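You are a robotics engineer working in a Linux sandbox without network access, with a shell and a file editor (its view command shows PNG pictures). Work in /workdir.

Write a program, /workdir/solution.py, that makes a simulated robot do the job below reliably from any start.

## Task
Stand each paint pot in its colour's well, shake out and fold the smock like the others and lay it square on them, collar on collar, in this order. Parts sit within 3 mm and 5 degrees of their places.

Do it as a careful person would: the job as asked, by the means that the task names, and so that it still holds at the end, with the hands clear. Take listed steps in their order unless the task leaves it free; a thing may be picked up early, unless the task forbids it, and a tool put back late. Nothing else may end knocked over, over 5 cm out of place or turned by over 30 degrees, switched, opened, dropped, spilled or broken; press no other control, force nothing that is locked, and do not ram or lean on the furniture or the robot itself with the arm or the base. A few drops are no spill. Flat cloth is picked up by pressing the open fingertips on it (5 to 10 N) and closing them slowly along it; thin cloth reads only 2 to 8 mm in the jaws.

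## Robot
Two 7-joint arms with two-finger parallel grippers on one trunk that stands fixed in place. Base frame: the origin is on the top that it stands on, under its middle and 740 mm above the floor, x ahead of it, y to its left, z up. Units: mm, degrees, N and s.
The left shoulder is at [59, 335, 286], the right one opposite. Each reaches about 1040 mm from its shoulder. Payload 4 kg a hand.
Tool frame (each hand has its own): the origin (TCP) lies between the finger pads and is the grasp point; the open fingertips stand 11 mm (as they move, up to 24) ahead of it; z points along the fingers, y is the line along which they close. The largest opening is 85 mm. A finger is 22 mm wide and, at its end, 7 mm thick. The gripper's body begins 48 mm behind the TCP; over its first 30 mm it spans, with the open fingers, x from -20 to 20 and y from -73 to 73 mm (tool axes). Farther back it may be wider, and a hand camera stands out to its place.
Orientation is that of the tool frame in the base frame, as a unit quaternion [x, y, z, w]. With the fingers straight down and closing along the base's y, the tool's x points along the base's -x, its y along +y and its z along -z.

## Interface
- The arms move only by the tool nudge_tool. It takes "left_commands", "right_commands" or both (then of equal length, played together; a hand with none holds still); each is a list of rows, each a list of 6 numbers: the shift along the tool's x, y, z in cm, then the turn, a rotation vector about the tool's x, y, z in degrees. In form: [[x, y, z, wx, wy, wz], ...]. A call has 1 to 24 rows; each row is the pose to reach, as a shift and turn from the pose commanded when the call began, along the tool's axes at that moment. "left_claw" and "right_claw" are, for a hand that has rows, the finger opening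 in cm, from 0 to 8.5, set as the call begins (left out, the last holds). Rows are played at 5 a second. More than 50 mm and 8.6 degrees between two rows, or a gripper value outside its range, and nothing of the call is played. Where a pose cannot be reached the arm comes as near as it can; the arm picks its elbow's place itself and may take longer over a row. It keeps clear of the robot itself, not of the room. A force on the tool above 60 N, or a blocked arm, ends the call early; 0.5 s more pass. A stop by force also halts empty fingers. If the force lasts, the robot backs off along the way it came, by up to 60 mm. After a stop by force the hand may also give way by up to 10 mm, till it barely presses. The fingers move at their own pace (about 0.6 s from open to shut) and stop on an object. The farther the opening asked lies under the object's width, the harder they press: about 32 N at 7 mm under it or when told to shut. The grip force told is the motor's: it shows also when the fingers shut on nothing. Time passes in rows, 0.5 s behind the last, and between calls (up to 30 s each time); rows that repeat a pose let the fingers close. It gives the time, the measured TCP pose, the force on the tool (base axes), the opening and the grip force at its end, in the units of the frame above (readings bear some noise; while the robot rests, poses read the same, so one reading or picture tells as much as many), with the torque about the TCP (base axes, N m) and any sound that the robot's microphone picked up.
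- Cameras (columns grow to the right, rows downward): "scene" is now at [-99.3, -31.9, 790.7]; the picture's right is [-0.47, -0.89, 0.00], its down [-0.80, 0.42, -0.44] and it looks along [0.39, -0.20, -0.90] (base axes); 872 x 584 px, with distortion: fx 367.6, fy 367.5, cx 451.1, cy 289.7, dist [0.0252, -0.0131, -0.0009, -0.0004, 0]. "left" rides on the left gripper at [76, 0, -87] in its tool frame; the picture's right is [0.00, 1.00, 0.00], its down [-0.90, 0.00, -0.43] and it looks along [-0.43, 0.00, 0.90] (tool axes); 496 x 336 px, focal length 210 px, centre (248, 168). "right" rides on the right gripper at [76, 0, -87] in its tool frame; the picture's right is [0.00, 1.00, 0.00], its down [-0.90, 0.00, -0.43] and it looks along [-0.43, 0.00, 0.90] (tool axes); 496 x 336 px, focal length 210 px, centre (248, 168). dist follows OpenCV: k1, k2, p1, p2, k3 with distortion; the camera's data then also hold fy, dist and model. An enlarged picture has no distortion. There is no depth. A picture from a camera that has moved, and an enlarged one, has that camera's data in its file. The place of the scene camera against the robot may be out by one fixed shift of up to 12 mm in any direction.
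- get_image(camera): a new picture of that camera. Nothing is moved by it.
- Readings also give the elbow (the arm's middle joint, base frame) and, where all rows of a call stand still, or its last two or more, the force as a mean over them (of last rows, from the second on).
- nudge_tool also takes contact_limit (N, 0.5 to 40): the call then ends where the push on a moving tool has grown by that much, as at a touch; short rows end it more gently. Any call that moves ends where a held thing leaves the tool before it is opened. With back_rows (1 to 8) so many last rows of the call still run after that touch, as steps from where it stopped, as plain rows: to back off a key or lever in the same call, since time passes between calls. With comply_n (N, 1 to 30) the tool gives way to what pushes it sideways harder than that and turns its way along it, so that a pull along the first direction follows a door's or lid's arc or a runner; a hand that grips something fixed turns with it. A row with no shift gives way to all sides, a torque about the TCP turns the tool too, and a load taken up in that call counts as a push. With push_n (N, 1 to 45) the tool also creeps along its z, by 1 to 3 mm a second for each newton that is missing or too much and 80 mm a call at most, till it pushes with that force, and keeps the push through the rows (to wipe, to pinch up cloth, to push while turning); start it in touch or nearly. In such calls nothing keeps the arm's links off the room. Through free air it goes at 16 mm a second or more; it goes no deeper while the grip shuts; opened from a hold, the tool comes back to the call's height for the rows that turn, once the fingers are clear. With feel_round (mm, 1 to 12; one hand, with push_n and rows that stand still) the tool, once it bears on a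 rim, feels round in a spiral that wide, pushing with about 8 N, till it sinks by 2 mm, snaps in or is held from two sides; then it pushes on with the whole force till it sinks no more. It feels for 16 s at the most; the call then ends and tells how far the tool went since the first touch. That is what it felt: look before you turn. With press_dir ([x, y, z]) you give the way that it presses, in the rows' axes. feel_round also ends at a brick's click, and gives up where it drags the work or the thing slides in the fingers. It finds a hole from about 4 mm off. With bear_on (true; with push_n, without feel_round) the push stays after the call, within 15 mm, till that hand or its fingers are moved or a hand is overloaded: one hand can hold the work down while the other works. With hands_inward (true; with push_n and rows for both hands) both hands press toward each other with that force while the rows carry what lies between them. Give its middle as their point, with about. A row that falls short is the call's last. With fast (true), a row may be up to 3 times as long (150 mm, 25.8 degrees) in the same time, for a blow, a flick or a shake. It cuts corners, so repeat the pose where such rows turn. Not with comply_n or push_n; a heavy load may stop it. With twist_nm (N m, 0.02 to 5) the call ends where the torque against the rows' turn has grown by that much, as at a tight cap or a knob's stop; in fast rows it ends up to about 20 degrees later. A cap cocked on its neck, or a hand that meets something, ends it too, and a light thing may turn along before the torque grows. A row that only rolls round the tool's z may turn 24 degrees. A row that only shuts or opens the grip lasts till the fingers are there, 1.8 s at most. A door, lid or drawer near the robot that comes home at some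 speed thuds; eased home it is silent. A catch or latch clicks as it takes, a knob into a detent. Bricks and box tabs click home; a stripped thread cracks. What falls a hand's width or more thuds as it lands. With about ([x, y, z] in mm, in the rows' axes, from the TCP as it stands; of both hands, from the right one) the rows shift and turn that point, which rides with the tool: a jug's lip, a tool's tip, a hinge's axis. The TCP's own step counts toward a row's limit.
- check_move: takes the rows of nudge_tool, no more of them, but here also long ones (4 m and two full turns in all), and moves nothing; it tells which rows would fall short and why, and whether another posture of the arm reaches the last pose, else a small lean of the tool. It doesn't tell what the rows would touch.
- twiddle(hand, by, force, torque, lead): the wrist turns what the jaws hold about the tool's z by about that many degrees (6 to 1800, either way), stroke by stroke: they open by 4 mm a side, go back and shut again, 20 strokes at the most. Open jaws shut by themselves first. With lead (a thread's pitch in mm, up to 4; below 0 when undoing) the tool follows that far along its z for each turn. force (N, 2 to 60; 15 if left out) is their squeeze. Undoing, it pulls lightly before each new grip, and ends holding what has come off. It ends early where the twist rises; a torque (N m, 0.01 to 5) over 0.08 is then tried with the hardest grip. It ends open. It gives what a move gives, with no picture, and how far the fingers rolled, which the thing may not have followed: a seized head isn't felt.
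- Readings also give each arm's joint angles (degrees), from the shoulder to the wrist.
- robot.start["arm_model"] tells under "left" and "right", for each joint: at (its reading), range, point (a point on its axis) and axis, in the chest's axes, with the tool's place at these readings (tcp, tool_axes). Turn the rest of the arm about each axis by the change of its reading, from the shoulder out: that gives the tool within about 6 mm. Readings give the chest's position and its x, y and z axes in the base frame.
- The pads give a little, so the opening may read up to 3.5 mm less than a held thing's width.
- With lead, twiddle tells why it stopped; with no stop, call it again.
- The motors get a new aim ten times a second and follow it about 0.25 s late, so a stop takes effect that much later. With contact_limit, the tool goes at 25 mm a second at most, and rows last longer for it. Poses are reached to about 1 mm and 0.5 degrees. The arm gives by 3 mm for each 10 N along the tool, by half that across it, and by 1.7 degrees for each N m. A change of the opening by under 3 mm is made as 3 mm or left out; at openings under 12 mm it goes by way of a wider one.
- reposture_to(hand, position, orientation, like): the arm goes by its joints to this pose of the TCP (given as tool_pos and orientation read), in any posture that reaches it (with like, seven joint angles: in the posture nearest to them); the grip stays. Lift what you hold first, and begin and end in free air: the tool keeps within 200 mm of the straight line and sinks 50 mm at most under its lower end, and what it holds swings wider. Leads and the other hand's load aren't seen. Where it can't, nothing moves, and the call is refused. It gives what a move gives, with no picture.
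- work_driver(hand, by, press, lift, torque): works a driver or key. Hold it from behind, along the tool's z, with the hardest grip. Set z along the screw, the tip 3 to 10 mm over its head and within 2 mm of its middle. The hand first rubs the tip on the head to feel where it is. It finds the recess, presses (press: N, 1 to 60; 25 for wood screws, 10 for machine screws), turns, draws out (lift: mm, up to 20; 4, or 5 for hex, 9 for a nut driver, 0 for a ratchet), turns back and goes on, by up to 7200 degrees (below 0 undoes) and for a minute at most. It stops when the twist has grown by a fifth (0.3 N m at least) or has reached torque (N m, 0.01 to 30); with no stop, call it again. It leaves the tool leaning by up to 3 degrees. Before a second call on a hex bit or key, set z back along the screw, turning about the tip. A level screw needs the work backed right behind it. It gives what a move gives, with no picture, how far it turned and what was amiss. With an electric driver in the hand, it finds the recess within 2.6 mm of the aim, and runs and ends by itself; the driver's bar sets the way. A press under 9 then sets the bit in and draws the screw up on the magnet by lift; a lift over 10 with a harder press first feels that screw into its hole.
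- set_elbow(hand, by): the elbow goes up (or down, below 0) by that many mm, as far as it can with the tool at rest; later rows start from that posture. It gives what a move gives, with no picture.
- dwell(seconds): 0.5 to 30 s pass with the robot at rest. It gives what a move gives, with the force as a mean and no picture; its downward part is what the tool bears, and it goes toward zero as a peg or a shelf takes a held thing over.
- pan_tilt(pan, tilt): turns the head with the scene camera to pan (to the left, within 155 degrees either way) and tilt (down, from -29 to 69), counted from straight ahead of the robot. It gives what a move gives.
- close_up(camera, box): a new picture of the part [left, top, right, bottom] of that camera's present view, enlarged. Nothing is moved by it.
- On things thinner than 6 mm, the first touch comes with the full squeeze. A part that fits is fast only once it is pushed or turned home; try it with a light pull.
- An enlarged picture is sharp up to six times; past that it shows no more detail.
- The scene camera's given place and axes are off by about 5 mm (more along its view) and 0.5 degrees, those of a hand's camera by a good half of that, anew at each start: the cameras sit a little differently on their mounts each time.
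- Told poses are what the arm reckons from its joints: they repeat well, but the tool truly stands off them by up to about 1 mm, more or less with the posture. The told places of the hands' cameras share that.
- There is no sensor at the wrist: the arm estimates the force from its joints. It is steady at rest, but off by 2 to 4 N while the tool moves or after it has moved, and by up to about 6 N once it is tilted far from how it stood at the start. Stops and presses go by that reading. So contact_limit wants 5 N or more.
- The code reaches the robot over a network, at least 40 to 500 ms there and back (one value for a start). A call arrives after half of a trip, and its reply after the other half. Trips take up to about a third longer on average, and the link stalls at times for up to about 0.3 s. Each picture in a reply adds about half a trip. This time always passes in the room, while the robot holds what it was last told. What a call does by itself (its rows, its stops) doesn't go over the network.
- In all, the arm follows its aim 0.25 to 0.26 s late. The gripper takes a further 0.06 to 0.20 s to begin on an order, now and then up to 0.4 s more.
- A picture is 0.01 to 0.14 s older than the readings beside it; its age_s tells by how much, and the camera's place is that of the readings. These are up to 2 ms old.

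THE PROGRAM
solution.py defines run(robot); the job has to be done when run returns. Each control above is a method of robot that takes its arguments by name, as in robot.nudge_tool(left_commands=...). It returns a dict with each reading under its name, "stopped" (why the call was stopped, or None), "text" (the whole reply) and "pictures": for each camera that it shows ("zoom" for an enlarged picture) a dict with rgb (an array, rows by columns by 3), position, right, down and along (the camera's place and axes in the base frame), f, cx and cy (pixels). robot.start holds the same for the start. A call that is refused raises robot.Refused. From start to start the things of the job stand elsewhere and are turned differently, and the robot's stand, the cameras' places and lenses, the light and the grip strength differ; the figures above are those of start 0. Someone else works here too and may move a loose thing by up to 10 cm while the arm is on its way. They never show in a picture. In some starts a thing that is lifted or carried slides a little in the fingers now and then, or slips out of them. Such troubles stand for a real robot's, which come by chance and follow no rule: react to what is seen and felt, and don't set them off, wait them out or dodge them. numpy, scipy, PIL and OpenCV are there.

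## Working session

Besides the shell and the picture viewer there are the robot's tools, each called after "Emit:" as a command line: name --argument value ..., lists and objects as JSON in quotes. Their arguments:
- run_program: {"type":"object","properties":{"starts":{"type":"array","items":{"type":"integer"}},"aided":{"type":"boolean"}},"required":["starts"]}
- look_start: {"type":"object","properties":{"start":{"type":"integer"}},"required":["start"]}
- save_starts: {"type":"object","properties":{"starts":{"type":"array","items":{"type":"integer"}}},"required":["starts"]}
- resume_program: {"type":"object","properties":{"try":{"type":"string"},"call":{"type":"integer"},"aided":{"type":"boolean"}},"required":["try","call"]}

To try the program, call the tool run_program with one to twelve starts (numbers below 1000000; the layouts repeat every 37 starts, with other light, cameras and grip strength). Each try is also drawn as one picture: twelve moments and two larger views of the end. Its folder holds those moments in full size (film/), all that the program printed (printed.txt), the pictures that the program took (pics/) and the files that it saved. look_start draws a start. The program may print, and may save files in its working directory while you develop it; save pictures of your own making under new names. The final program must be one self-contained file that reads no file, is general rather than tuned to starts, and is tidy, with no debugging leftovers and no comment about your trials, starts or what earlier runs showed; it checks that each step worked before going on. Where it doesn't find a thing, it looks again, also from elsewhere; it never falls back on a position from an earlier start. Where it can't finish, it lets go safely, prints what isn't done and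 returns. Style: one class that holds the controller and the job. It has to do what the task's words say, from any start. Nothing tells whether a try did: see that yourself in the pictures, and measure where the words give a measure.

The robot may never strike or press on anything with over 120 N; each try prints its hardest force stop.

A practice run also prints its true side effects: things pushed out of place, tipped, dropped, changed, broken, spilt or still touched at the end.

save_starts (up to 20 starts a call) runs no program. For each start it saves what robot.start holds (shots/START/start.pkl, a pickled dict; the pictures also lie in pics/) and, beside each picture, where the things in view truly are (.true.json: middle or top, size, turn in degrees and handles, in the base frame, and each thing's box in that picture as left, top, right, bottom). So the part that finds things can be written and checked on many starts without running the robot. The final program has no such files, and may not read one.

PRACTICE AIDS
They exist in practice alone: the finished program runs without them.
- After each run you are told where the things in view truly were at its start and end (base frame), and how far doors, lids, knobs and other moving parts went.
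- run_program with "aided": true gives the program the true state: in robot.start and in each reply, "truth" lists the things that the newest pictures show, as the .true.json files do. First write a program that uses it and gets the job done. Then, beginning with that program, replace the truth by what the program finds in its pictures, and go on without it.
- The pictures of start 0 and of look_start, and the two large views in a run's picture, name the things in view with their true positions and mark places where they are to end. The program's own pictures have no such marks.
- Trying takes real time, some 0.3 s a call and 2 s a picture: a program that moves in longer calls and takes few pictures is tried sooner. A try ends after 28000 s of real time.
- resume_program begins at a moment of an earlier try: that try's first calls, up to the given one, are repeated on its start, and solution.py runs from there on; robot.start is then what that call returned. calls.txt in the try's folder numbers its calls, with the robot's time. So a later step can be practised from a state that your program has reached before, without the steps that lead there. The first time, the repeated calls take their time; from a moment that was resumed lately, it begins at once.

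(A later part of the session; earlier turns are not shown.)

```bash
cd /workdir && cat src/b_core.py
```

```text
class Job:
    """The controller and the job."""

    def __init__(self, robot):
        self.robot = robot
        self.state = robot.start
        chest = np.array(self.state['chest position'])
        models = self.state['arm_model']
        self.shoulder = {h: chest + [*models[h]['point'][0][:2], models[h]['point'][1][2]] for h in HANDS}
        self.handed = {h: np.sign(models[h]['axis'][0][2]) for h in HANDS}
        self.table_colour = {}
        self.mount_error = {}
        self.scene_shift = np.zeros(3)
        self.last_hand, self.lid_width = 'right', 2 * LID_RADIUS
        self.forward = self.leftward = self.far = self.left = None
        self.wells, self.pots, self.seated = {}, {}, set()
        self.pile = self.smock = None
        self.blocked = []

    # ---------------------------------------------------------------- arms

    def call(self, control, **arguments):
        reply = getattr(self.robot, control)(**arguments)
        if 'left_tool_pos' in reply:
            self.state = reply
        return reply

    def where(self, hand):
        frame = Rotation.from_quat(self.state[hand + '_orientation']).as_matrix()
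        return pose_of(np.array(self.state[hand + '_tool_pos']) + TCP_TO_TIP * frame[:, 2], frame)

    def width(self, hand):
        return self.state[hand + '_grip_width']

    def posture(self, hand, p):
        """Elbow, wrist and the wrist's bend and roll at a pose, with the elbow at its highest."""
        fingers = axes(p)[:, 2]
        wrist = p[:3] - WRIST_TO_TIP * fingers
        span = wrist - self.shoulder[hand]
        length = np.clip(norm(span), UPPER_ARM - FOREARM + 1, UPPER_ARM + FOREARM - 1)
        corner = np.arccos((UPPER_ARM ** 2 + length ** 2 - FOREARM ** 2) / (2 * UPPER_ARM * length))
        rise = np.arctan2(span[2], norm(span[:2])) + corner
        elbow = self.shoulder[hand] + UPPER_ARM * np.r_[np.cos(rise) * heading(bearing(span)), np.sin(rise)]
        bend = np.degrees(np.arccos(np.clip(fingers @ (wrist - elbow) / norm(wrist - elbow), -1, 1)))
        return elbow, wrist, bend, wrap(p[3] - bearing(span))

    def slack(self, hand, p):
        """By how much a pose keeps inside each of the arm's limits."""
        _, wrist, bend, _ = self.posture(hand, p)
        span = wrist - self.shoulder[hand]
        return np.array([norm(span) - 268, 705 - norm(span), norm(span[:2]) - 200, 3 * (111 - bend),
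                         norm(wrist[:2] - self.shoulder[OTHER[hand]][:2]) - 200, norm(wrist[:2]) - 90])

    def in_reach(self, hand, p):
        return self.slack(hand, p).min() > 0

    def gap(self, poses):
        """The least distance between the two arms, each taken as a chain of balls."""
        balls = []
        for hand, p in poses.items():
            joints = [self.shoulder[hand] * [1, 1, 0], self.shoulder[hand], *self.posture(hand, p)[:2], p[:3] - 150 * axes(p)[:, 2]]
            balls.append(np.vstack([np.linspace(joints[:-1], joints[1:], 9).reshape(-1, 3), p[:3] + HAND_BALLS[:, :3] @ axes(p).T]))
        radii = np.r_[np.full(36, ARM_RADIUS), HAND_BALLS[:, 3]]
        return (norm(balls[0][:, None] - balls[1]) - radii[:, None] - radii).min()

    def feasible(self, poses):
        """The poses, leaned by as little as brings them in reach and keeps the arms apart."""
        poses = {h: self.reachable(h, p) for h, p in poses.items()}
        if len(poses) == 1 or self.gap(poses) > ARM_GAP - 3:
            return poses

        def leaned(leans):
            return {h: pose_of(p[:3], swing(lean) @ axes(p)) for (h, p), lean in zip(poses.items(), leans.reshape(2, 2))}

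        def strain(leans):
            slack = [self.slack(h, p) - 4 for h, p in leaned(leans).items()]
            return np.r_[leans / 5, np.minimum(np.r_[self.gap(leaned(leans)) - ARM_GAP, np.ravel(slack)], 0)]

        return leaned(least_squares(strain, np.zeros(4), x_scale=10, max_nfev=20).x)

    def reachable(self, hand, p):
        """The pose, leaned toward or away from the shoulder by as little as brings it in reach."""
        outward = heading(bearing(p[:2] - self.shoulder[hand][:2]))
        frame = axes(p)
        for angle in sorted(range(-50, 86, 2), key=abs):
            leaned = pose_of(p[:3], swing(outward * angle) @ frame)
            if self.in_reach(hand, leaned):
                return leaned
        return p

    def between(self, hand, a, b, share):
        """A pose on the way from a to b; the wrist turns the way that stays inside its range."""
        roll = [self.posture(hand, p)[3] for p in (a, b)]
        swept = wrap((b[3] - roll[1]) - (a[3] - roll[0]))
        step = b - a
        step[3] = roll[1] - roll[0] + swept
        return a + share * step

    def rows(self, ways, step, turn):
        """Poses of equal number for the hands, through their waypoints, in steps that the arm takes."""
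        path = [{h: self.where(h) for h in ways}]

        def steps(goals, slack):
            first, last = path[-1], self.feasible(goals)
            count = max(1, int(np.ceil(max(self.stride(first[h], last[h], step, turn) for h in ways) - slack)))
            return [{h: self.between(h, first[h], last[h], (i + 1) / count) for h in ways} for i in range(count)]

        for waypoints in zip(*ways.values()):
            for marks in steps(dict(zip(ways, waypoints)), 0):
                path += steps(marks, 0.05)
        return {h: [row[h] for row in path[1:]] for h in ways}

    @staticmethod
    def stride(a, b, step, turn):
        first, second = axes(a), axes(b)
        shift = norm(b[:3] - a[:3] - TCP_TO_TIP * (second[:, 2] - first[:, 2]))
        angle = np.degrees(np.arccos(np.clip((np.trace(first.T @ second) - 1) / 2, -1, 1)))
        return max(shift / step, angle / turn)

    def play(self, paths, claws=None, **options):
        """Plays poses as rows; returns why the robot stopped, if it did."""
        for first in range(0, len(next(iter(paths.values()))), 24):
            arguments = dict(options)
            for hand, path in paths.items():
                here = self.where(hand)
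                frame = axes(here)
                arguments[hand + '_commands'] = [
                    [*(frame.T @ (p[:3] - here[:3] - TCP_TO_TIP * (axes(p)[:, 2] - frame[:, 2])) / 10).tolist(),
                     *Rotation.from_matrix(frame.T @ axes(p)).as_rotvec(degrees=True).tolist()]
                    for p in path[first:first + 24]]
                if claws and hand in claws:
                    arguments[hand + '_claw'] = claws[hand] / 10
            try:
                stopped = self.call('nudge_tool', **arguments)['stopped']
            except self.robot.Refused as refusal:
                stopped = str(refusal)
            if stopped:
                return stopped
        return None

    def move(self, ways, claws=None, step=44, turn=7.5, rest=0, **options):
        """Takes hands through waypoints; true if they arrive."""
        ways = {h: [w] if isinstance(w, np.ndarray) else w for h, w in ways.items()}
        paths = {h: path + path[-1:] * rest for h, path in self.rows(ways, step, turn).items()}
        if self.play(paths, claws, **options):
            return False
        return all(self.stride(self.where(h), path[-1], 12, 4) < 1 for h, path in paths.items())

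    def grip(self, claws, rows=1, **options):
        arguments = {h + '_commands': [[0] * 6] * rows for h in claws}
        arguments.update({h + '_claw': width / 10 for h, width in claws.items() if width is not None})
        return self.call('nudge_tool', **arguments, **options)

    def raise_elbow(self, hand):
        """Brings back an elbow that has drifted to the side or behind the shoulder, or a wrist that has bent over."""
        here, joints = self.where(hand), self.state[hand + '_joint angles']
        if (joints[5] < 0 or joints[1] < 3 and here[2] > 300) and self.state[hand + '_gripper_force'] < 5:
            if here[2] < 170:
                self.move({hand: pose(here, 180, here[3], here[4:])})
            self.unwind(hand)
        elif norm(self.posture(hand, here)[0] - self.state[hand + '_elbow']) > 90:
            try:
                self.call('set_elbow', hand=hand, by=250)
            except self.robot.Refused:
                pass

    def travel(self, hand, goal, claw=None, height=130):
        """Takes one hand to a pose, over the things on the table."""
        self.raise_elbow(hand)
        here = self.where(hand)
        way = [goal]
        if norm(goal[:2] - here[:2]) > 15 or abs(wrap(goal[3] - here[3])) > 15:
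            way = [pose(p, height, p[3], p[4:]) for p in (here, goal) if p[2] < height - 5] + way
        return self.move({hand: way}, None if claw is None else {hand: claw})

    def rest_pose(self, hand):
        """Where a hand waits: high over the table, clear of the pots and of the wall on the left."""
        base = self.shoulder[hand][:2]
        middle = self.holder() @ self.leftward
        side = min(middle + 380, self.left - 150) if hand == 'left' else middle - 420
        offset = np.clip(side - base @ self.leftward, *((-60, 300) if hand == 'left' else (-300, 0)))
        point = base + self.spot(np.sqrt(420 ** 2 - offset ** 2), offset)
        return pose(point, 330, bearing(point - base))

    def park(self, hand):
        goal = self.rest_pose(hand)
        if norm(self.where(hand)[:3] - goal[:3]) > 40 and not self.travel(hand, goal, 85):
            self.unwind(hand)

    def unwind(self, hand):
        """Goes by the joints to the rest pose, with the elbow up and the wrist in mid range."""
        goal = self.rest_pose(hand)
        elbow, _, bend, _ = self.posture(hand, goal)
        slope = np.degrees(np.arccos((elbow - self.shoulder[hand])[2] / UPPER_ARM))
        joints = [self.handed[hand] * goal[3], slope, 0, 180 - bend - slope, 0, bend, 0]
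        try:
            self.call('reposture_to', hand=hand, position=(goal[:3] + [0, 0, TCP_TO_TIP]).tolist(),
                      orientation=Rotation.from_matrix(axes(goal)).as_quat().tolist(), like=list(map(float, joints)))
        except self.robot.Refused:
            self.move({hand: goal})

    # ---------------------------------------------------------------- cameras

    def camera_pose(self, hand, point, height, yaw, pitch=0):
        """The pose that puts a hand's camera at this height over a point."""
        p = pose(point, height, yaw, heading(yaw) * pitch)
        for _ in range(3):
            p[:3] = np.r_[point, height] - axes(p) @ CAMERA_FROM_TIP
            p = self.reachable(hand, p)
        return p

    def view_pose(self, hand, point, height, yaw):
        """A pose whose camera, at this height, has a point in the middle of its free view, from as steeply as it can."""
        outward = heading(bearing(point[:2] - self.shoulder[hand][:2]))
        poses = []
        for angle in sorted(range(-30, 50, 2), key=abs):
            frame = swing(outward * angle) @ axes(pose(point, 0, yaw, heading(yaw) * 5))
            sight = frame @ [-0.16, 0, 1]
            poses.append(pose_of(point + sight / sight[2] * (height - point[2]) - frame @ CAMERA_FROM_TIP, frame))
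        return next((p for p in poses if self.in_reach(hand, p)), poses[0])

    def corrected(self, picture, error):
        """A hand camera's picture with the error of its mount (shift, turn; camera axes) taken out."""
        frame = np.array([picture[k] for k in ('right', 'down', 'along')]).T
        right, down, along = (frame @ Rotation.from_rotvec(error[3:], degrees=True).as_matrix()).T
        return dict(picture, position=picture['position'] + frame @ error[:3], right=right, down=down, along=along)

    def prepared(self, camera, picture, whole):
        """Adds a picture's colours as shares of the table's, which takes out the light and the cast."""
        rgb = cv2.GaussianBlur(picture['rgb'].astype(np.float32), (0, 0), 0.7)
        if whole:
            points = grid((200, -100), 900, 15)
            bare = norm(points - [150, -100]) < 450 if self.far is None else self.on_table(points, 20)
            seen = sample(dict(picture, tones=rgb), lifted(points, 0))[bare]
            r, g, b = seen.T
            seen = seen[(r < 1.14 * g) & (r > 0.75 * g) & (b > 0.68 * g) & (b < 1.1 * g) & (g > 70)]
            if len(seen) > 60 or camera not in self.table_colour:
                self.table_colour[camera] = np.median(seen if len(seen) else rgb.reshape(-1, 3), 0)
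        picture = dict(picture, tones=rgb / self.table_colour[camera])
        if camera == 'scene':
            return dict(picture, position=picture['position'] + self.scene_shift)
        return self.corrected(picture, self.mount_error[camera]) if camera in self.mount_error else picture

    def look(self, camera):
        picture = self.prepared(camera, self.call('get_image', camera=camera)['pictures'][camera], True)
        if camera != 'scene':
            picture['tones'][int(CLEAR_ROWS * len(picture['tones'])):] = np.nan
        return picture

    def enlarge(self, camera, picture, point, reach):
        """A close-up of what lies within reach of a point that the picture shows."""
        corners = project(picture, lifted(grid(point, reach, 2 * reach), point[2])).reshape(-1, 2)
        size = picture['tones'].shape[1::-1]
        low = np.clip(corners.min(0), 0, np.subtract(size, 24))
        box = [*low, *np.clip(corners.max(0), low + 24, size)]
        reply = self.call('close_up', camera=camera, box=[int(x) for x in box])
        return self.prepared(camera, reply['pictures']['zoom'], False)

    # ---------------------------------------------------------------- the table

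    def on_table(self, points, margin=0):
        """Which plane points lie between the robot and the table's far edge."""
        ahead = points @ self.forward
        return (ahead > self.far - 760) & (ahead < self.far - margin)

    def spot(self, ahead, aside):
        """The plane point with these coordinates along the table's axes."""
        return ahead * self.forward + aside * self.leftward

    def find_table(self, picture):
        """Finds the table's far edge and its axes; true if a long straight edge shows."""
        points = grid((200, -150), 1100, 4)
        tones = sample(picture, lifted(points, 0))
        top = np.any(blobs(tidy(coloured(tones, 'table'), 2, 4))[:2], 0)
        inside = cv2.erode(np.isfinite(tones[..., 0]).astype(np.uint8), disc(4)) > 0
        border = points[rim(top) & inside]
        best = 0
        for angle in np.arange(-60, 60, 0.25):
            counts, steps = np.histogram(border @ heading(angle), np.arange(250, 1000, 3))
            counts = np.convolve(counts, [1, 2, 1], 'same')
            if counts.max() > best:
                best, self.forward, self.far = counts.max(), heading(angle), steps[counts.argmax()] + 3.5
        self.leftward = across(self.forward)
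        bare = tidy(coloured(tones, 'table'), 1, 6) & self.on_table(points, 30)
        self.left = np.percentile(points[bare] @ self.leftward, 99.5) if bare.any() else 0
        return best > 100
```

```bash
cd /workdir && cat src/c_pots.py
```

```text
    # ---------------------------------------------------------------- finding pots and wells

    def find_wells(self, picture):
        """The rough middle of each coloured well that the picture shows in the beech holder."""
        points = grid((300, 0), 500, 2)
        tones = sample(picture, lifted(points, HOLDER_TOP))
        beech = (coloured(tones, 'beech') & self.on_table(points, 20)).astype(np.float32)
        near = cv2.filter2D(beech, -1, disc(45) / disc(45).sum())
        holder = norm(points - points.reshape(-1, 2)[near.argmax()]) < 130
        inner = np.pad(disc(12), 4).astype(np.float32)
        outer = disc(16) - np.pad(disc(13), 3).astype(np.float32)
        surround = cv2.filter2D(beech, -1, outer / outer.sum())
        wells = {}
        for colour in COLOURS:
            mask = tidy(coloured(tones, colour), 2, 1).astype(np.float32)
            score = (cv2.filter2D(mask, -1, inner / inner.sum() - outer / outer.sum()) + surround / 2) * holder
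            if score.max() > 0.8:
                wells[colour] = points.reshape(-1, 2)[score.argmax()]
        return wells

    def find_pots(self, picture):
        """The rough middle of each pot that the picture shows outside its well."""
        middle = np.mean(list(self.wells.values()), 0)
        points = grid(middle, 600, 2.5)
        tones = sample(picture, lifted(points, 28))
        free = self.on_table(points, -45)
        for well in self.wells.values():
            free &= norm(points - well) > RING_RADIUS + 7
        pots = {}
        for colour in set(COLOURS) - self.seated:
            found = [points[b] for b in blobs(tidy(coloured(tones, colour) & free, 5, 3))]
            found = [p.mean(0) for p in found if 100 < len(p) < 620 and norm(p - p.mean(0)).max() < 52]
            found = [p for p in found if norm(p - [-30, 0]) > 115]
            if found:
                pots[colour] = min(found, key=lambda p: norm(p - self.pots.get(colour, middle)))
        return pots

    def survey(self):
        """Finds the table and the wells with the head camera, turning it if need be; true if found."""
        for view in (None, (0, 60), (-30, 55), (25, 55)):
            if view:
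                self.call('pan_tilt', pan=view[0], tilt=view[1])
            picture = self.look('scene')
            if self.find_table(picture):
                self.wells = self.find_wells(picture)
                if len(self.wells) == len(COLOURS):
                    return True
        return False

    def holder(self):
        return np.mean(list(self.wells.values()), 0)

    def on_holder(self, points, margin):
        middle = self.holder() + 6 * self.forward
        return (abs(local(points, np.r_[middle, bearing(self.forward)])) < HOLDER / 2 + margin).all(-1)

    def ring(self, picture, colour):
        """The middle of a well's ring in a close view, or None."""
        centre, clearness = fit_circle(picture, np.r_[self.wells[colour], HOLDER_TOP], 8, [HOLE_RADIUS, RING_RADIUS])
        inside = coloured(sample(picture, lifted(grid(centre, 16, 2), HOLDER_TOP)), colour)
        self.note('ring', colour, centre, round(clearness, 2), inside.mean().round(2))
        return centre[:2] if clearness > 0.4 and inside.mean() > 0.25 else None

    def calibrate(self, hand):
        """Finds how a hand's camera sits on its mount, and the wells, from three views of the holder."""
        self.park(OTHER[hand])
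        rough = self.holder()
        outward = bearing(rough - self.shoulder[hand][:2])
        sightings = []
        for turn, height in ((-75, 280), (0, 400), (75, 280), (0, 250)):
            self.travel(hand, self.view_pose(hand, np.r_[self.holder(), HOLDER_TOP], height, outward + turn), 85)
            picture = self.look(hand)
            self.wells.update(self.find_wells(picture))
            picture = self.enlarge(hand, picture, np.r_[self.holder(), HOLDER_TOP], 100)
            rings = {colour: self.ring(picture, colour) for colour in COLOURS}
            sightings += [(picture, COLOURS.index(colour), project(picture, np.r_[centre, HOLDER_TOP]))
                          for colour, centre in rings.items() if centre is not None]

        def misfit(unknown):
            wells = lifted(unknown[6:].reshape(-1, 2), HOLDER_TOP)
            off = [(project(self.corrected(picture, unknown[:6]), wells[index]) - pixel) / picture['f'] * 260
                   for picture, index, pixel in sightings]
            return np.concatenate(off + [unknown[:3] / 30, unknown[3:6] / 3])

        if len(sightings) < 10 or len({index for _, index, _ in sightings}) < len(COLOURS):
            return False
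        fit = least_squares(misfit, np.r_[np.zeros(6), np.ravel([self.wells[c] for c in COLOURS])],
                            loss='cauchy', f_scale=0.5)
        self.wells = dict(zip(COLOURS, fit.x[6:].reshape(-1, 2)))
        if not self.mount_error:
            self.scene_shift = np.r_[self.holder() - rough, 0]
            self.far += self.scene_shift[:2] @ self.forward
        self.mount_error[hand] = fit.x[:6]
        self.note('calibrate', hand, len(sightings), fit.x, np.abs(fit.fun[:-6]).max(), self.scene_shift)
        return True

    def hover(self, hand, point, yaw=None, carrying=False):
        """Brings a hand's camera straight over a point, facing a way that keeps the point in view."""
        outward = bearing(point - self.shoulder[hand][:2])
        yaws = [outward + turn for turn in (0, 50, -50, 90, -90, 130, -130)]
        if yaw is not None:
            yaws.insert(0, yaw)
        poses = [self.camera_pose(hand, point, 215, angle, 5) for angle in yaws]
        poses = [p for p in poses if p[4:] @ heading(p[3]) > 0 and norm(p[:2]) > 125] or poses
        self.travel(hand, min(poses, key=lambda p: max(norm(p[4:]), 12)), None if carrying else 85, CARRY_HEIGHT)
        return self.look(hand)

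    def measure_pot(self, hand, colour):
        """A pot's middle and, if it lies, the heading of its lid; None if it isn't where it was seen."""
        guess = self.pots[colour]
        for _ in range(4):
            picture = self.hover(hand, guess)
            points = grid(guess, 150, 1.5)
            mask = coloured(sample(picture, lifted(points, 35)), colour) & self.on_table(points, -45)
            mask &= norm(points - self.wells[colour]) > RING_RADIUS + 4
            found = [points[b] for b in blobs(tidy(tidy(mask, 1, 3), 7, 5))]
            found = [p.mean(0) for p in found if 200 < len(p) < 2200]
            guess = min(found, key=lambda p: norm(p - guess), default=guess)
            if norm(guess - picture['position'][:2]) < 13:
                zoom = self.enlarge(hand, picture, np.r_[guess, 35], 45)
                lid, roundness = fit_circle(zoom, np.r_[guess, POT_HEIGHT + 5], 8 if found else 18, [LID_RADIUS], True)
                barrel, straightness = fit_lying_pot(zoom, guess)
                self.note('pot', colour, lid, round(roundness, 2), barrel, round(straightness, 2))
                if max(roundness, straightness) < 0.5:
                    return None
                around = sample(zoom, lifted(grid(guess, 32, 4), 0))
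                on_wood = coloured(around, 'wood').sum() > coloured(around, 'table').sum() and self.on_table(guess, 40)
                if roundness < straightness:
                    support = HOLDER_TOP - 3 if self.on_holder(barrel[:2], 0) else BOARD_TOP * on_wood
                    return np.r_[barrel[:2], LID_RADIUS + support], barrel[3]
                foot = min((0, BOARD_TOP, HOLDER_TOP)[int(on_wood):], key=lambda z: abs(z + POT_HEIGHT - lid[2]))
                return (np.r_[lid[:2], foot + POT_HEIGHT / 2], None) if lid[2] > HOLDER_TOP + 5 else None
        return None

    # ---------------------------------------------------------------- moving pots

    def room(self, p, opening, colour):
        """How far the hand at a pose stays from the mast and from all pots but one."""
        half = opening / 2
        hand = [[x, side * y, z] for side in (-1, 1) for x, y, z in (
            (-11, half + 3, -1), (11, half + 3, -1), (0, half + 14, -9), (-11, half + 14, -9), (11, half + 14, -9),
            (0, half + 22, -35), (-14, half + 32, -48), (14, half + 32, -48), (0, 60, -72),
            (95, 20, -99), (60, 20, -99), (-55, 20, -106), (80, 45, -150))]
        points = p[:3] + hand @ axes(p).T
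        others = [self.wells[c] if c in self.seated else self.pots.get(c) for c in COLOURS if c != colour]
        gaps = [np.maximum(norm(points[:, :2] - other) - LID_RADIUS, points[:, 2] - 58).min()
                for other in others if other is not None]
        return min(gaps + [norm(points[:, :2]).min() - 75])

    def best_pose(self, hand, colour, point, pitch, yaws, opening):
        """Of the poses with the pads on a point, the one with most room and least twist, and its cost."""
        best = (np.inf, None)
        for yaw in yaws:
            p = pose(point, point[2], yaw, heading(yaw) * pitch)
            p[:3] += PAD_TO_TIP * axes(p)[:, 2]
            roll = abs(self.posture(hand, p)[3])
            if roll < 150 and self.in_reach(hand, p) and self.in_reach(hand, p + [0, 0, 70, 0, 0, 0]):
                cost = roll / 30 + 3 * max(0, 9 - self.room(p, opening, colour))
                cost += sum(60 for h, q in self.blocked if h == hand and self.stride(p, q, 30, 22) < 1)
                best = min(best, (cost, p), key=lambda option: option[0])
        return best

    def free_spots(self, colour):
        """Bare places on the table, with room to turn a pot, that both arms reach."""
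        spots = grid(self.holder(), 420, 35).reshape(-1, 2)
        beside = abs((spots - self.holder()) @ self.leftward)
        good = self.on_table(spots, 135) & (beside > 210) & (beside < 360) & (norm(spots) > 270)
        good &= (spots - self.holder()) @ self.forward > -60
        for other in set(self.pots) - self.seated - {colour}:
            good &= norm(spots - self.pots[other]) > 160
        return sorted(spots[good], key=lambda spot: norm(spot - [330, 0]))[:4]

    @staticmethod
    def righting_grip(middle, lid):
        """Pad point, pitch and yaws of the slanted grip from which a lying pot can be turned upright."""
        return np.r_[middle[:2] + 12 * heading(lid), LID_RADIUS + 3], -35, [lid]

    def routes(self, hand, colour, middle, lid):
        """Ways to bring a pot nearer to its well: cost, pick and place pose, width, and whether it is the well."""
        around = np.arange(0, 360, 15)
        spots = self.free_spots(colour)
        pitches = (0, 10, -10, 20, -20, 30)
        legs = []
        if lid is None:
            for pitch in pitches:
                pick = (middle + [0, 0, PAD_HEIGHT - POT_HEIGHT / 2], pitch, around, 38)
                legs.append((0, pick, (np.r_[self.wells[colour], WELL_FLOOR + PAD_HEIGHT], pitch, around), True))
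                legs += [(40, pick, (np.r_[spot, PAD_HEIGHT], pitch, around), False) for spot in spots[:1]]
        else:
            for spot in spots[:2]:
                fit = np.array([self.best_pose(hand, colour, *self.righting_grip(spot, a), 48)[0] < 9 for a in around])
                headings = around[fit & np.roll(fit, 1) & np.roll(fit, -1)]
                for pitch, turn in itertools.product(pitches, (0, 90, 180, 270)):
                    height = LID_RADIUS + 5 + abs(pitch) / 6
                    width = POT_HEIGHT if turn % 180 else 37
                    pick = (middle + [0, 0, height - LID_RADIUS], pitch, [lid + turn], width)
                    legs.append((width, pick, (np.r_[spot, height], pitch, headings + turn), False))
            if middle[2] < LID_RADIUS + 1 and norm(middle[:2] - self.holder()) > 190:
                pick = (*self.righting_grip(middle, lid), 38)
                legs += [(0, pick, (np.r_[spot, POT_HEIGHT / 2 + 12], 55, around), False) for spot in spots]
        for cost, (pads, pitch, yaws, width), place, home in legs:
            first = self.best_pose(hand, colour, pads, pitch, yaws, width + 10)
            second = self.best_pose(hand, colour, *place, width + 8)
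            yield cost + abs(pitch) / 3 + first[0] + second[0], first[1], second[1], width, home

    def way_up(self, hand, colour, pick, width):
        """Poses that lift a pot; near the table's edge it is first drawn in, where there is room, so it can't fall off."""
        start = pick + [0, 0, 12, 0, 0, 0]
        short = 150 - (self.far - pick[:2] @ self.forward)
        others = np.reshape([point for c, point in self.pots.items() if c != colour] + list(self.wells.values()), (-1, 1, 2))
        way = [start]
        for share, turn in itertools.product((1, 0.6), (0, 25, -25, 50, -50)):
            path = np.linspace(start, start + np.r_[share * short * (np.tan(np.radians(turn)) * self.leftward - self.forward), 10, 0, 0, 0], 8)
            if short > 10 and norm(path[1:, :2] - others).min() > 55 and all(
                    self.room(p, width, colour) > 3 and self.in_reach(hand, p) for p in path[1:]):
                way.append(path[-1])
                break
        return way + [pose(way[-1], CARRY_HEIGHT, pick[3], pick[4:])]

    def take_pot(self, hand, colour, pick, width):
        """Grips a pot and lifts it; true if it is in the fingers."""
        back = -axes(pick)[:, 2]
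        above = pick + np.r_[back * 45, 0, 0, 0]
        if not (self.travel(hand, above, width + 12, CARRY_HEIGHT) and self.move({hand: pick}, step=12)):
            self.blocked.append((hand, pick))
            return False
        self.grip({hand: width - 9}, 2)
        return (abs(self.width(hand) - width) < 5 and self.move({hand: self.way_up(hand, colour, pick, width)}, step=25)
                and abs(self.width(hand) - width) < 5)

    def holds_pot(self, hand):
        return self.width(hand) > 32

    def lower(self, hand, place, gap):
        """Lowers a held pot, slowly over the last gap, till it bears; gives how far above the place that is."""
        above = place + [0, 0, gap, 0, 0, 0]
        if self.travel(hand, above + [0, 0, 15, 0, 0, 0], height=CARRY_HEIGHT) and self.move({hand: above}, step=8, rest=1):
            self.move({hand: place - [0, 0, 6, 0, 0, 0]}, step=3, contact_limit=6)
        elif self.holds_pot(hand):
            self.blocked.append((hand, place))
        return self.where(hand)[2] - place[2]

    def let_go(self, hand, opening):
        """Opens the fingers a little and draws them back along their own axis."""
        here = self.where(hand)
        self.grip({hand: opening}, 2)
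        clear = here - np.r_[axes(here)[:, 2] * 40, 0, 0, 0]
        self.move({hand: [clear, pose(clear, max(clear[2], CARRY_HEIGHT), clear[3], clear[4:])]}, step=30)

    def aim_pot(self, hand, colour, place, slack):
        """The place pose set right by a look at the well and at the held pot; None if the pot has slid."""
        picture = self.hover(hand, self.wells[colour], place[3], True)
        if not self.holds_pot(hand):
            return None
        self.wells[colour] = self.find_wells(picture).get(colour, self.wells[colour])
        centre = self.ring(self.enlarge(hand, picture, np.r_[self.wells[colour], HOLDER_TOP], 35), colour)
        if centre is None:
            return None
        self.wells[colour] = centre
        here = self.where(hand)
        upright = axes(place) @ axes(here).T
        frame = upright.T @ Rotation.from_euler('z', place[3], degrees=True).as_matrix()
        foot = here[:3] - PAD_TO_TIP * axes(here)[:, 2] - PAD_HEIGHT * frame[:, 2]
        shift, clearness = fit_held_pot(self.enlarge(hand, picture, foot + [0, 0, 25], 35), foot, frame)
        self.note('held', colour, shift, round(clearness, 2))
        if clearness > 0.45:
            if norm(shift) > slack:
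                return None
            foot = foot + frame[:, ::2] @ shift
        return np.r_[np.r_[centre, WELL_FLOOR] - upright @ (foot - here[:3]), place[3:]]

    def seat_pot(self, hand, colour, place, slack):
        """Lowers the held pot into its well, feeling for it if it meets the rim; true once it is in."""
        goal = self.aim_pot(hand, colour, place, slack)
        if goal is None:
            return False
        depth = HOLDER_TOP - WELL_FLOOR
        if self.lower(hand, goal, depth + 4) > depth - 2.5 and self.holds_pot(hand):
            self.note('rim', colour, self.where(hand) - goal)
            self.grip({hand: None}, 2, push_n=7, feel_round=3, press_dir=(-axes(goal)[2]).tolist())
        self.note('seat', colour, self.where(hand) - goal)
        self.wells[colour] = self.wells[colour] + (self.where(hand) - goal)[:2]
        return self.holds_pot(hand) and self.where(hand)[2] - goal[2] < depth - 2.5

    def put_aside(self, hand, colour, pick, tip_over):
        """Sets the held pot down on a free spot, upright or else so slanted that it comes to lie."""
        pitch = pick[4:] @ heading(pick[3])
        height, pitch = (33, max(pitch, 0) + 62) if tip_over else (PAD_HEIGHT, pitch)
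        options = [self.best_pose(hand, colour, np.r_[spot, height], pitch, np.arange(0, 360, 15), 50)
                   for spot in self.free_spots(colour)]
        cost, place = min(options, key=lambda option: option[0], default=(np.inf, None))
        self.lower(hand, pick if cost == np.inf else place, 20)

    def stands_in_well(self, hand, colour):
        """Looks from a slant, which tells a pot in the well from an empty well or one on its rim; if need be from two sides."""
        top = np.r_[self.wells[colour], WELL_FLOOR + POT_HEIGHT]
        yaw = bearing(top[:2] - self.shoulder[hand][:2])
        for side in (1, -1):
            view = self.view_pose(hand, top + np.r_[65 * side * heading(yaw + 90), 0], 250, yaw)
            self.travel(hand, view, 85, CARRY_HEIGHT)
            lid, roundness = fit_circle(self.enlarge(hand, self.look(hand), top, 40), top, 4, [LID_RADIUS], True)
            self.note('seated', colour, lid - top, round(roundness, 2))
            if roundness > 0.4 and norm(lid[:2] - top[:2]) < 7 and abs(lid[2] - top[2]) < 6:
                return True
        return False

    def check_wells(self, colours):
        """Counts those of these pots as seated that stand in their wells; the others may lean there."""
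        self.wells.update(self.find_wells(self.overlook(self.holder())))
        for colour in colours:
            if self.stands_in_well('right', colour):
                self.seated.add(colour)
            else:
                self.seated.discard(colour)
                self.pots[colour] = self.wells[colour]

    def look_for_pots(self):
        """Parks both hands and looks for the pots, with the head and then from above with the hands."""
        for hand in HANDS:
            self.park(hand)
        self.pots = self.find_pots(self.look('scene'))
        for hand, ahead, aside in (('left', 120, 200), ('right', 120, -200), ('right', -60, -60)):
            if len(self.pots) + len(self.seated) < len(COLOURS):
                point = self.holder() + self.spot(ahead, aside)
                self.travel(hand, self.view_pose(hand, np.r_[point, 0], 520, bearing(self.forward)), 85)
                self.pots = {**self.find_pots(self.look(hand)), **self.pots}
                self.park(hand)
        if missing := [colour for colour in COLOURS if colour not in self.seated and colour not in self.pots]:
            self.check_wells(missing)

    def advance_pot(self, colour, earlier_moves):
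        """Takes a pot one move nearer to its well; false if it has to be looked for again."""
        def cheapest(hand, middle, lid):
            route = min(self.routes(hand, colour, middle, lid), key=lambda r: r[0], default=(np.inf,))
            return (route[0] + 4 * (hand != self.last_hand), hand) + route[1:]

        hand = min(cheapest(h, np.r_[self.pots[colour], 27], None) for h in HANDS)[1]
        for _ in HANDS:
            self.park(OTHER[hand])
            found = self.measure_pot(hand, colour)
            if not found:
                return False
            self.last_hand, self.pots[colour] = hand, found[0][:2]
            cost, hand, *route = min(cheapest(h, *found) for h in HANDS)
            if hand == self.last_hand:
                break
        self.note('route', colour, cost, hand, route)
        if cost == np.inf or hand != self.last_hand:
            return False
        pick, place, width, home = route
        if not self.take_pot(hand, colour, pick, width):
            if self.holds_pot(hand):
                self.lower(hand, pick, 5)
            self.let_go(hand, width + 12)
            return False
        if found[1] is None:
            self.lid_width = max(self.lid_width, self.width(hand))
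        upside_down = found[1] is None and self.width(hand) < self.lid_width - 1.6
        if home and not upside_down and self.seat_pot(hand, colour, place, 4 + earlier_moves):
            self.let_go(hand, 46)
            if self.stands_in_well(hand, colour):
                self.seated.add(colour)
                del self.pots[colour]
            return colour in self.seated
        if self.holds_pot(hand) and (home or upside_down):
            self.put_aside(hand, colour, pick, upside_down)
        elif self.holds_pot(hand):
            self.lower(hand, place, 14)
        arrived, here = self.holds_pot(hand), self.where(hand)
        self.pots[colour] = (here[:3] - PAD_TO_TIP * axes(here)[:, 2])[:2]
        self.let_go(hand, width + 14)
        return arrived

    def stand_pots(self):
        """Stands every pot in its well; true if all are there."""
        self.look_for_pots()
        moves = dict.fromkeys(COLOURS, 0)
        while waiting := [c for c in self.pots if moves[c] < 10]:
            colour = min(waiting, key=lambda c: (not 0 < moves[c] < 5, norm(self.pots[c] - self.holder())))
            if not self.advance_pot(colour, moves[colour]):
                self.look_for_pots()
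            moves[colour] += 1
        return len(self.seated) == len(COLOURS)
```

```bash
cd /workdir && sed -n 1,260p src/d_cloth.py
```

```text
    # ---------------------------------------------------------------- finding the smocks

    def overlook(self, point, yaw=0):
        """A close view of what lies round a point, from straight above with the right hand's camera."""
        self.park('left')
        self.travel('right', self.view_pose('right', np.r_[point, 0], 560, bearing(self.forward) + yaw), 85, 200)
        return self.look('right')

    def cloth_patches(self, picture, height, pile=None):
        """Plane points, where the picture shows the table off the holder and a pile, and the patches of cloth there."""
        points = grid(picture['position'], 520, 3)
        tones = sample(picture, lifted(points, height))
        known = np.isfinite(tones[..., 0]) & self.on_table(points, 2) & ~self.on_holder(points, 9)
        if pile is not None:
            known &= (abs(local(points, pile)) > FOLDED / 2 + 20).any(-1)
        cloth = tidy(tidy(yellow(tones) & known, 0, 1), 3, 1)
        return points, known, [patch for patch in blobs(cloth) if patch.sum() > 250]

    def find_pile(self):
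        """Finds the pile's middle and the heading of its collars; true if found."""
        places = [self.holder() + self.spot(80, aside) for aside in (-730, -560, -880)]
        for place in places if self.pile is None else [self.pile[:2]] + places:
            picture = self.overlook(place, -90)
            points, _, patches = self.cloth_patches(picture, PILE_TOP)
            self.keep('pile', picture, centre=place, z=PILE_TOP)
            for patch in patches + [part for patch in patches for part in blobs(tidy(patch, 0, 15))]:
                middle, size, angle = cv2.minAreaRect(points[patch].astype(np.float32))
                if (patch.sum() * 9 > 0.85 * np.prod(size) and norm(np.sort(size) - FOLDED - 10) < 45
                        and (self.smock is None or norm(self.smock - middle) > 100)):
                    frames = [np.r_[middle, wrap(angle + 90 * (size[1] > size[0]) + turn)] for turn in (0, 180)]
                    if self.pile is None:
                        zoom = self.enlarge('right', picture, np.r_[middle, PILE_TOP], 140)
                        frame = max(frames, key=lambda frame: seams(zoom, frame))
                    else:
                        frame = min(frames, key=lambda frame: abs(wrap(frame[2] - self.pile[2])))
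                    # The thin neck hardly shows, so the middle is measured from the fold.
                    self.pile = np.r_[placed([0, np.clip(FOLDED[1] - 4 - max(size), 0, 12) / 2], frame), frame[2]]
                    self.note('pile', self.pile, size)
                    return True
        return False

    def bench(self):
        """The free stretch of table between the pots and the pile: its left and right end and its depth."""
        corners = placed(grid((0, 0), 1, 2).reshape(-1, 2) * (FOLDED / 2 + 20), self.pile)
        depth = self.far - self.shoulder['right'][:2] @ self.forward - 88
        return self.holder() @ self.leftward - 105, (corners @ self.leftward).max(), depth

    def find_smock(self, height=8):
        """The points of the loose smock, those of its outline, and the picture of it; None if not found."""
        left, right, _ = self.bench()
        bench = self.spot(self.far - 210, (left + right) / 2)
        places = [self.smock, self.pile[:2] - 300 * self.forward, bench, bench - 300 * self.forward, self.lane()]
        for point in [place for place in places if place is not None]:
            for _ in range(3):
                behind = abs(wrap(bearing(point - self.shoulder['right'][:2]) - bearing(self.forward))) > 70
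                picture = self.overlook(point, -90 * behind)
                points, known, patches = self.cloth_patches(picture, height, self.pile)
                if not patches:
                    break
                self.smock = points[patches[0]].mean(0)
                if norm(self.smock - point) < 90:
                    self.keep('smock', picture, pile=self.pile, centre=self.smock, z=height)
                    return points[patches[0]], outline_of(points, known, patches[0]), picture
                point = self.smock
        return None

    def folded_to(self, length, height):
        """Points, frame (at the left end) and size of the smock if it is an oblong of this length, else None."""
        found = self.find_smock(height)
        if not found:
            return None
        cells = found[0]
        frame, size = boxed(cells, bearing(-self.leftward))
        flat = local(cells, frame)
        neck = np.percentile(flat[flat[:, 1] > size[1] - 16, 0], [2, 98]).mean()
        bulge, fill = abs(flat[:, 0]).max() - size[0] / 2, len(cells) * 9 / np.prod(size)
        self.note('folded', frame, size, 'neck %.0f bulge %.0f fill %.2f' % (neck, bulge, fill))
        square = (abs(size - [PACKAGE[0], length]) < [19, 22]).all() and abs(neck) < 24 and bulge < 15 and fill > 0.85
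        return (cells, frame, size) if square else None

    def lies_square(self, leeway):
        """Whether the smock on the pile keeps to the pile's edges, with straight sides."""
        picture = self.overlook(self.pile[:2], -90)
        points, _, patches = self.cloth_patches(picture, PILE_TOP + 17)
        self.keep('final', picture, centre=self.pile[:2], z=PILE_TOP + 17, reach=180)
        if not patches:
            return False
        flat = local(points[patches[0]], self.pile)
        rows = [flat[abs(flat[:, 1] - along) < 3, 0] for along in range(-85, 100, 5)]
        sides = np.array([[row.max(initial=0), -row.min(initial=0)] for row in rows])
        overhang, bulge = (abs(flat) - FOLDED / 2).max(), (sides - np.median(sides, 0)).max()
        self.note('overhang', np.r_[flat.max(0), -flat.min(0)] - np.tile(FOLDED / 2, 2), 'bulge %.0f' % bulge)
        return overhang < 19 + leeway and bulge < 11 + leeway

    # ---------------------------------------------------------------- handling cloth

    def pinch_poses(self, hand, point, closing, later=np.zeros(6)):
        """Costs and poses for a pinch with the jaws closing about along a heading.

        The wrist must be able to follow a later change of the pose.
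        """
        options = []
        for twist, side, pitch in itertools.product(range(-60, 61, 15), (90, -90), range(-32, 33, 8)):
            p = pose(point, point[2], closing + twist + side, heading(closing + twist + side) * pitch)
            roll, last = (self.posture(hand, q)[3] for q in (p, p + later))
            if abs(roll) < 140 and abs(roll + later[3] + wrap(last - roll - later[3])) < 155:
                if self.in_reach(hand, p) and self.in_reach(hand, p + [0, 0, 40, 0, 0, 0]) and self.room(p, 45, None) > 8:
                    options.append((abs(twist) / 15 + abs(pitch) / 10 + abs(roll) / 200 + heading(p[3]) @ self.leftward / 2, p))
        return options

    def pinch_at(self, grips, opening):
        """Pinches with each hand at its grip (the arguments of pinch_poses); true if all hold."""
        choices = itertools.product(*(self.pinch_poses(h, *grip) for h, grip in grips.items()))
        for choice in sorted(choices, key=lambda choice: sum(cost for cost, _ in choice))[:4000]:
            poses = {h: p for h, (_, p) in zip(grips, choice)}
            if len(poses) == 1 or self.gap(poses) > ARM_GAP:
                self.note('pinch', poses)
                if self.pinch(poses, opening):
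                    return True
                break
        self.put_down()
        return False

    def pinch(self, poses, opening):
        """Presses open fingertips on the cloth and shuts them; true if each hand has some."""
        ways = {}
        for hand, p in poses.items():
            self.raise_elbow(hand)
            here = self.where(hand)
            ways[hand] = [pose(here, max(here[2], 130), here[3], here[4:]), pose(p, 130, p[3], p[4:]), p + [0, 0, 22, 0, 0, 0]]
        if not self.move(ways, dict.fromkeys(poses, opening)):
            return False
        self.move(poses, step=8, contact_limit=10)
        for _ in range(5):
            self.grip(dict.fromkeys(poses), 3, push_n=7)
            if min(self.state[h + '_wrist_force'][2] for h in poses) > 4:
                break
        self.grip(dict.fromkeys(poses, 0), 2, push_n=7)
        return self.holds_cloth(*poses)

    def holds_cloth(self, *hands):
        return all(0.9 < self.width(hand) < 25 for hand in hands)

    def release(self, way=np.zeros(2)):
        """Lets the cloth go, strokes its end down along a way and lifts the hands off it."""
        hands = [h for h in HANDS if self.width(h) < 25]
        if hands:
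            self.grip(dict.fromkeys(hands, 30), 2)
            steps = [np.r_[way * length, rise, 0, 0, 0] for length, rise in ((30, 4), (40, 30), (40, 110))]
            self.move({h: list(self.where(h) + steps) for h in hands}, step=28)

    def put_down(self, way=np.zeros(2)):
        """Lets the cloth go; if it is still up in the air, it is first laid on the bench."""
        high = [h for h in HANDS if self.holds_cloth(h) and self.where(h)[2] > 130]
        if high:
            for hand in set(HANDS) - set(high):
                self.park(hand)
            left, _, depth = self.bench()
            here = np.mean([self.where(h)[:3] for h in high], 0)
            marks = [np.r_[self.spot(self.far - back, left - 230), z] for back, z in ((80, max(here[2], 300)), (min(depth, 320), 70))]
            self.move({h: [self.where(h) + np.r_[mark - here, 0, 0, 0] for mark in marks] for h in high})
            self.smock = self.spot(self.far - 200, left - 230)
        self.release(way)

    def carry(self, ahead, heights, span, middle, yaws, lean=0):
        """Poses of both hands, this far apart along the table, at their places past its edge and their heights."""
        ahead, heights = np.broadcast_to(ahead, 2), np.broadcast_to(heights, 2)
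        return {h: pose(self.spot(self.far + ahead[i], middle + (0.5 - i) * span), heights[i], yaws[i], lean * self.forward)
                for i, h in enumerate(HANDS)}

    def follow(self, stations, **options):
        return self.move({h: [station[h] for station in stations] for h in HANDS}, **options)

    # ---------------------------------------------------------------- shaking out

    def tip_grip(self, hand, cells, origin, size=30):
        """The pinch at the cloth's farthest tip from a point, of those that a hand can reach."""
        for cell in cells[np.argsort(-norm(cells - origin))[::max(25, len(cells) // 60)]]:
            tip = cells[norm(cells - cell) < size].mean(0)
            grip = lifted(tip, 7), bearing(tip - origin) + 90
            if self.on_table(tip, 12) and self.pinch_poses(hand, *grip):
                break
        return {hand: grip}

    def take_ends(self, grip, middle):
        """Lifts the smock off its middle by one grip, trails it and takes its farthest tip as well; true if both hold."""
        left, _, _ = self.bench()
        if not self.pinch_at(grip, 45):
            return False
        base, along = self.shoulder['right'][:2], bearing(self.forward)
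        start = self.spot(self.far - 90, left + 65)
        way = [pose(middle, self.where('right')[2] + 300, self.where('right')[3])]
        for angle in np.linspace(bearing(middle - base), bearing(start - base), 4)[:-1]:
            way.append(pose(base + heading(angle) * np.clip(norm(middle - base), 380, 500), 620, angle))
        self.move({'right': way + [pose(start, 600, along - 30)]})
        self.move({'right': [pose(start, 400, along - 60), pose(self.spot(self.far - 150, left - 455), 200, along - 90)]})
        self.smock = self.spot(self.far - 150, left - 200)
        if self.holds_cloth('right'):
            self.travel('left', self.view_pose('left', np.r_[self.spot(self.far - 140, left - 110), 0], 450, along - 90), 85)
            picture = self.look('left')
            self.keep('tail', picture, pile=self.pile, centre=self.smock, cam='left')
            points, _, patches = self.cloth_patches(picture, 8, self.pile)
            if patches:
                return self.pinch_at(self.tip_grip('left', points[patches[0]], self.where('right')[:2]), 45)
        self.put_down()
        return False

    def shake_out(self, middle, rise, longest):
        """Lifts the smock past the table's edge, pulls it taut and shakes it; gives the span and yaws, or None."""
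        first, second = (self.where(h) for h in HANDS)
        turn = wrap(bearing(self.leftward) - bearing(first[:2] - second[:2]))
        yaws = [first[3] + turn, second[3] + turn]
        span = norm(first[:3] - second[:3]) - 15
        self.move({h: pose(p, max(p[2], 150), p[3]) for h, p in zip(HANDS, (first, second))})
        for ahead, height in ((-60, 400), (55, 420)):
            if not self.holds_cloth(*HANDS):
                return None
            self.follow([self.carry(ahead, height + rise, span, middle, yaws)])
        self.follow([self.carry(55, 420 + rise, longest, middle, yaws)], step=6, contact_limit=5)
        span = norm(self.where('left')[:2] - self.where('right')[:2]) - 10
        self.follow([self.carry(55, 420 + rise, span, middle, yaws)])
        self.note('span', span)
        if self.holds_cloth(*HANDS):
            swings = [np.r_[self.forward * 55, -25, 0, 0, 0], np.r_[self.forward * -25, 15, 0, 0, 0]]
            self.play({h: [self.where(h) + s for s in swings * 3] + [self.where(h)] * 5 for h in HANDS}, fast=True)
        return (span, yaws) if self.holds_cloth(*HANDS) else None

    def lay_open(self):
        """Shakes out the smock that both hands hold by its ends and draws it in over the table's edge."""
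        left, right, depth = self.bench()
        middle = left - 255
        held = self.shake_out(middle, np.zeros(2), 540)
        if held:
            span, yaws = held
            end = -min(depth, 360)
            short = min(span, left - right - 30)
            self.follow([self.carry(40, 230, span, middle, yaws), self.carry(-170, 200, span, middle, yaws),
                         self.carry(end + 20, 70, span, middle, yaws),
                         self.carry(end, 14, short, min(middle + (span - short) / 2, left - 15 - short / 2), yaws)], step=35)
            self.smock = self.spot(self.far - 190, middle)
        self.put_down()

    def side_grips(self, cells, frame, side):
        """The pinches at one side's hem corner and on top of its sleeve."""
        flat = local(cells, frame) * [side, 1]
        corner = flat[((flat @ [1, -1]) - 3 * np.maximum(norm(flat - HALF_OUTLINE[1]) - 50, 0)).argmax()]
        corner = placed(flat[norm(flat - corner) < 28].mean(0) * [side, 1], frame)
        normal = heading(55)
        for lateral in range(SLEEVE_GRIP, 140, -5):
            seam = np.array([lateral, np.interp(lateral, *HALF_OUTLINE[[5, 4]].T)])
            strip = flat[(abs((flat - seam) @ across(normal)) < 5) & (norm(flat - seam) < 40)]
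            seam = placed((seam + (((strip - seam) @ normal).max(initial=-40) - 8) * normal) * [side, 1], frame)
            if self.on_table(seam, 22):
                break
        return {'left': (lifted(corner, 7), frame[2] - 90 * side), 'right': (lifted(seam, 7), frame[2] - 55 * side)}

    def lay_side(self, frame):
        """Shakes out the smock that is held by one side, draws it in over the table's edge and folds that side in.
```

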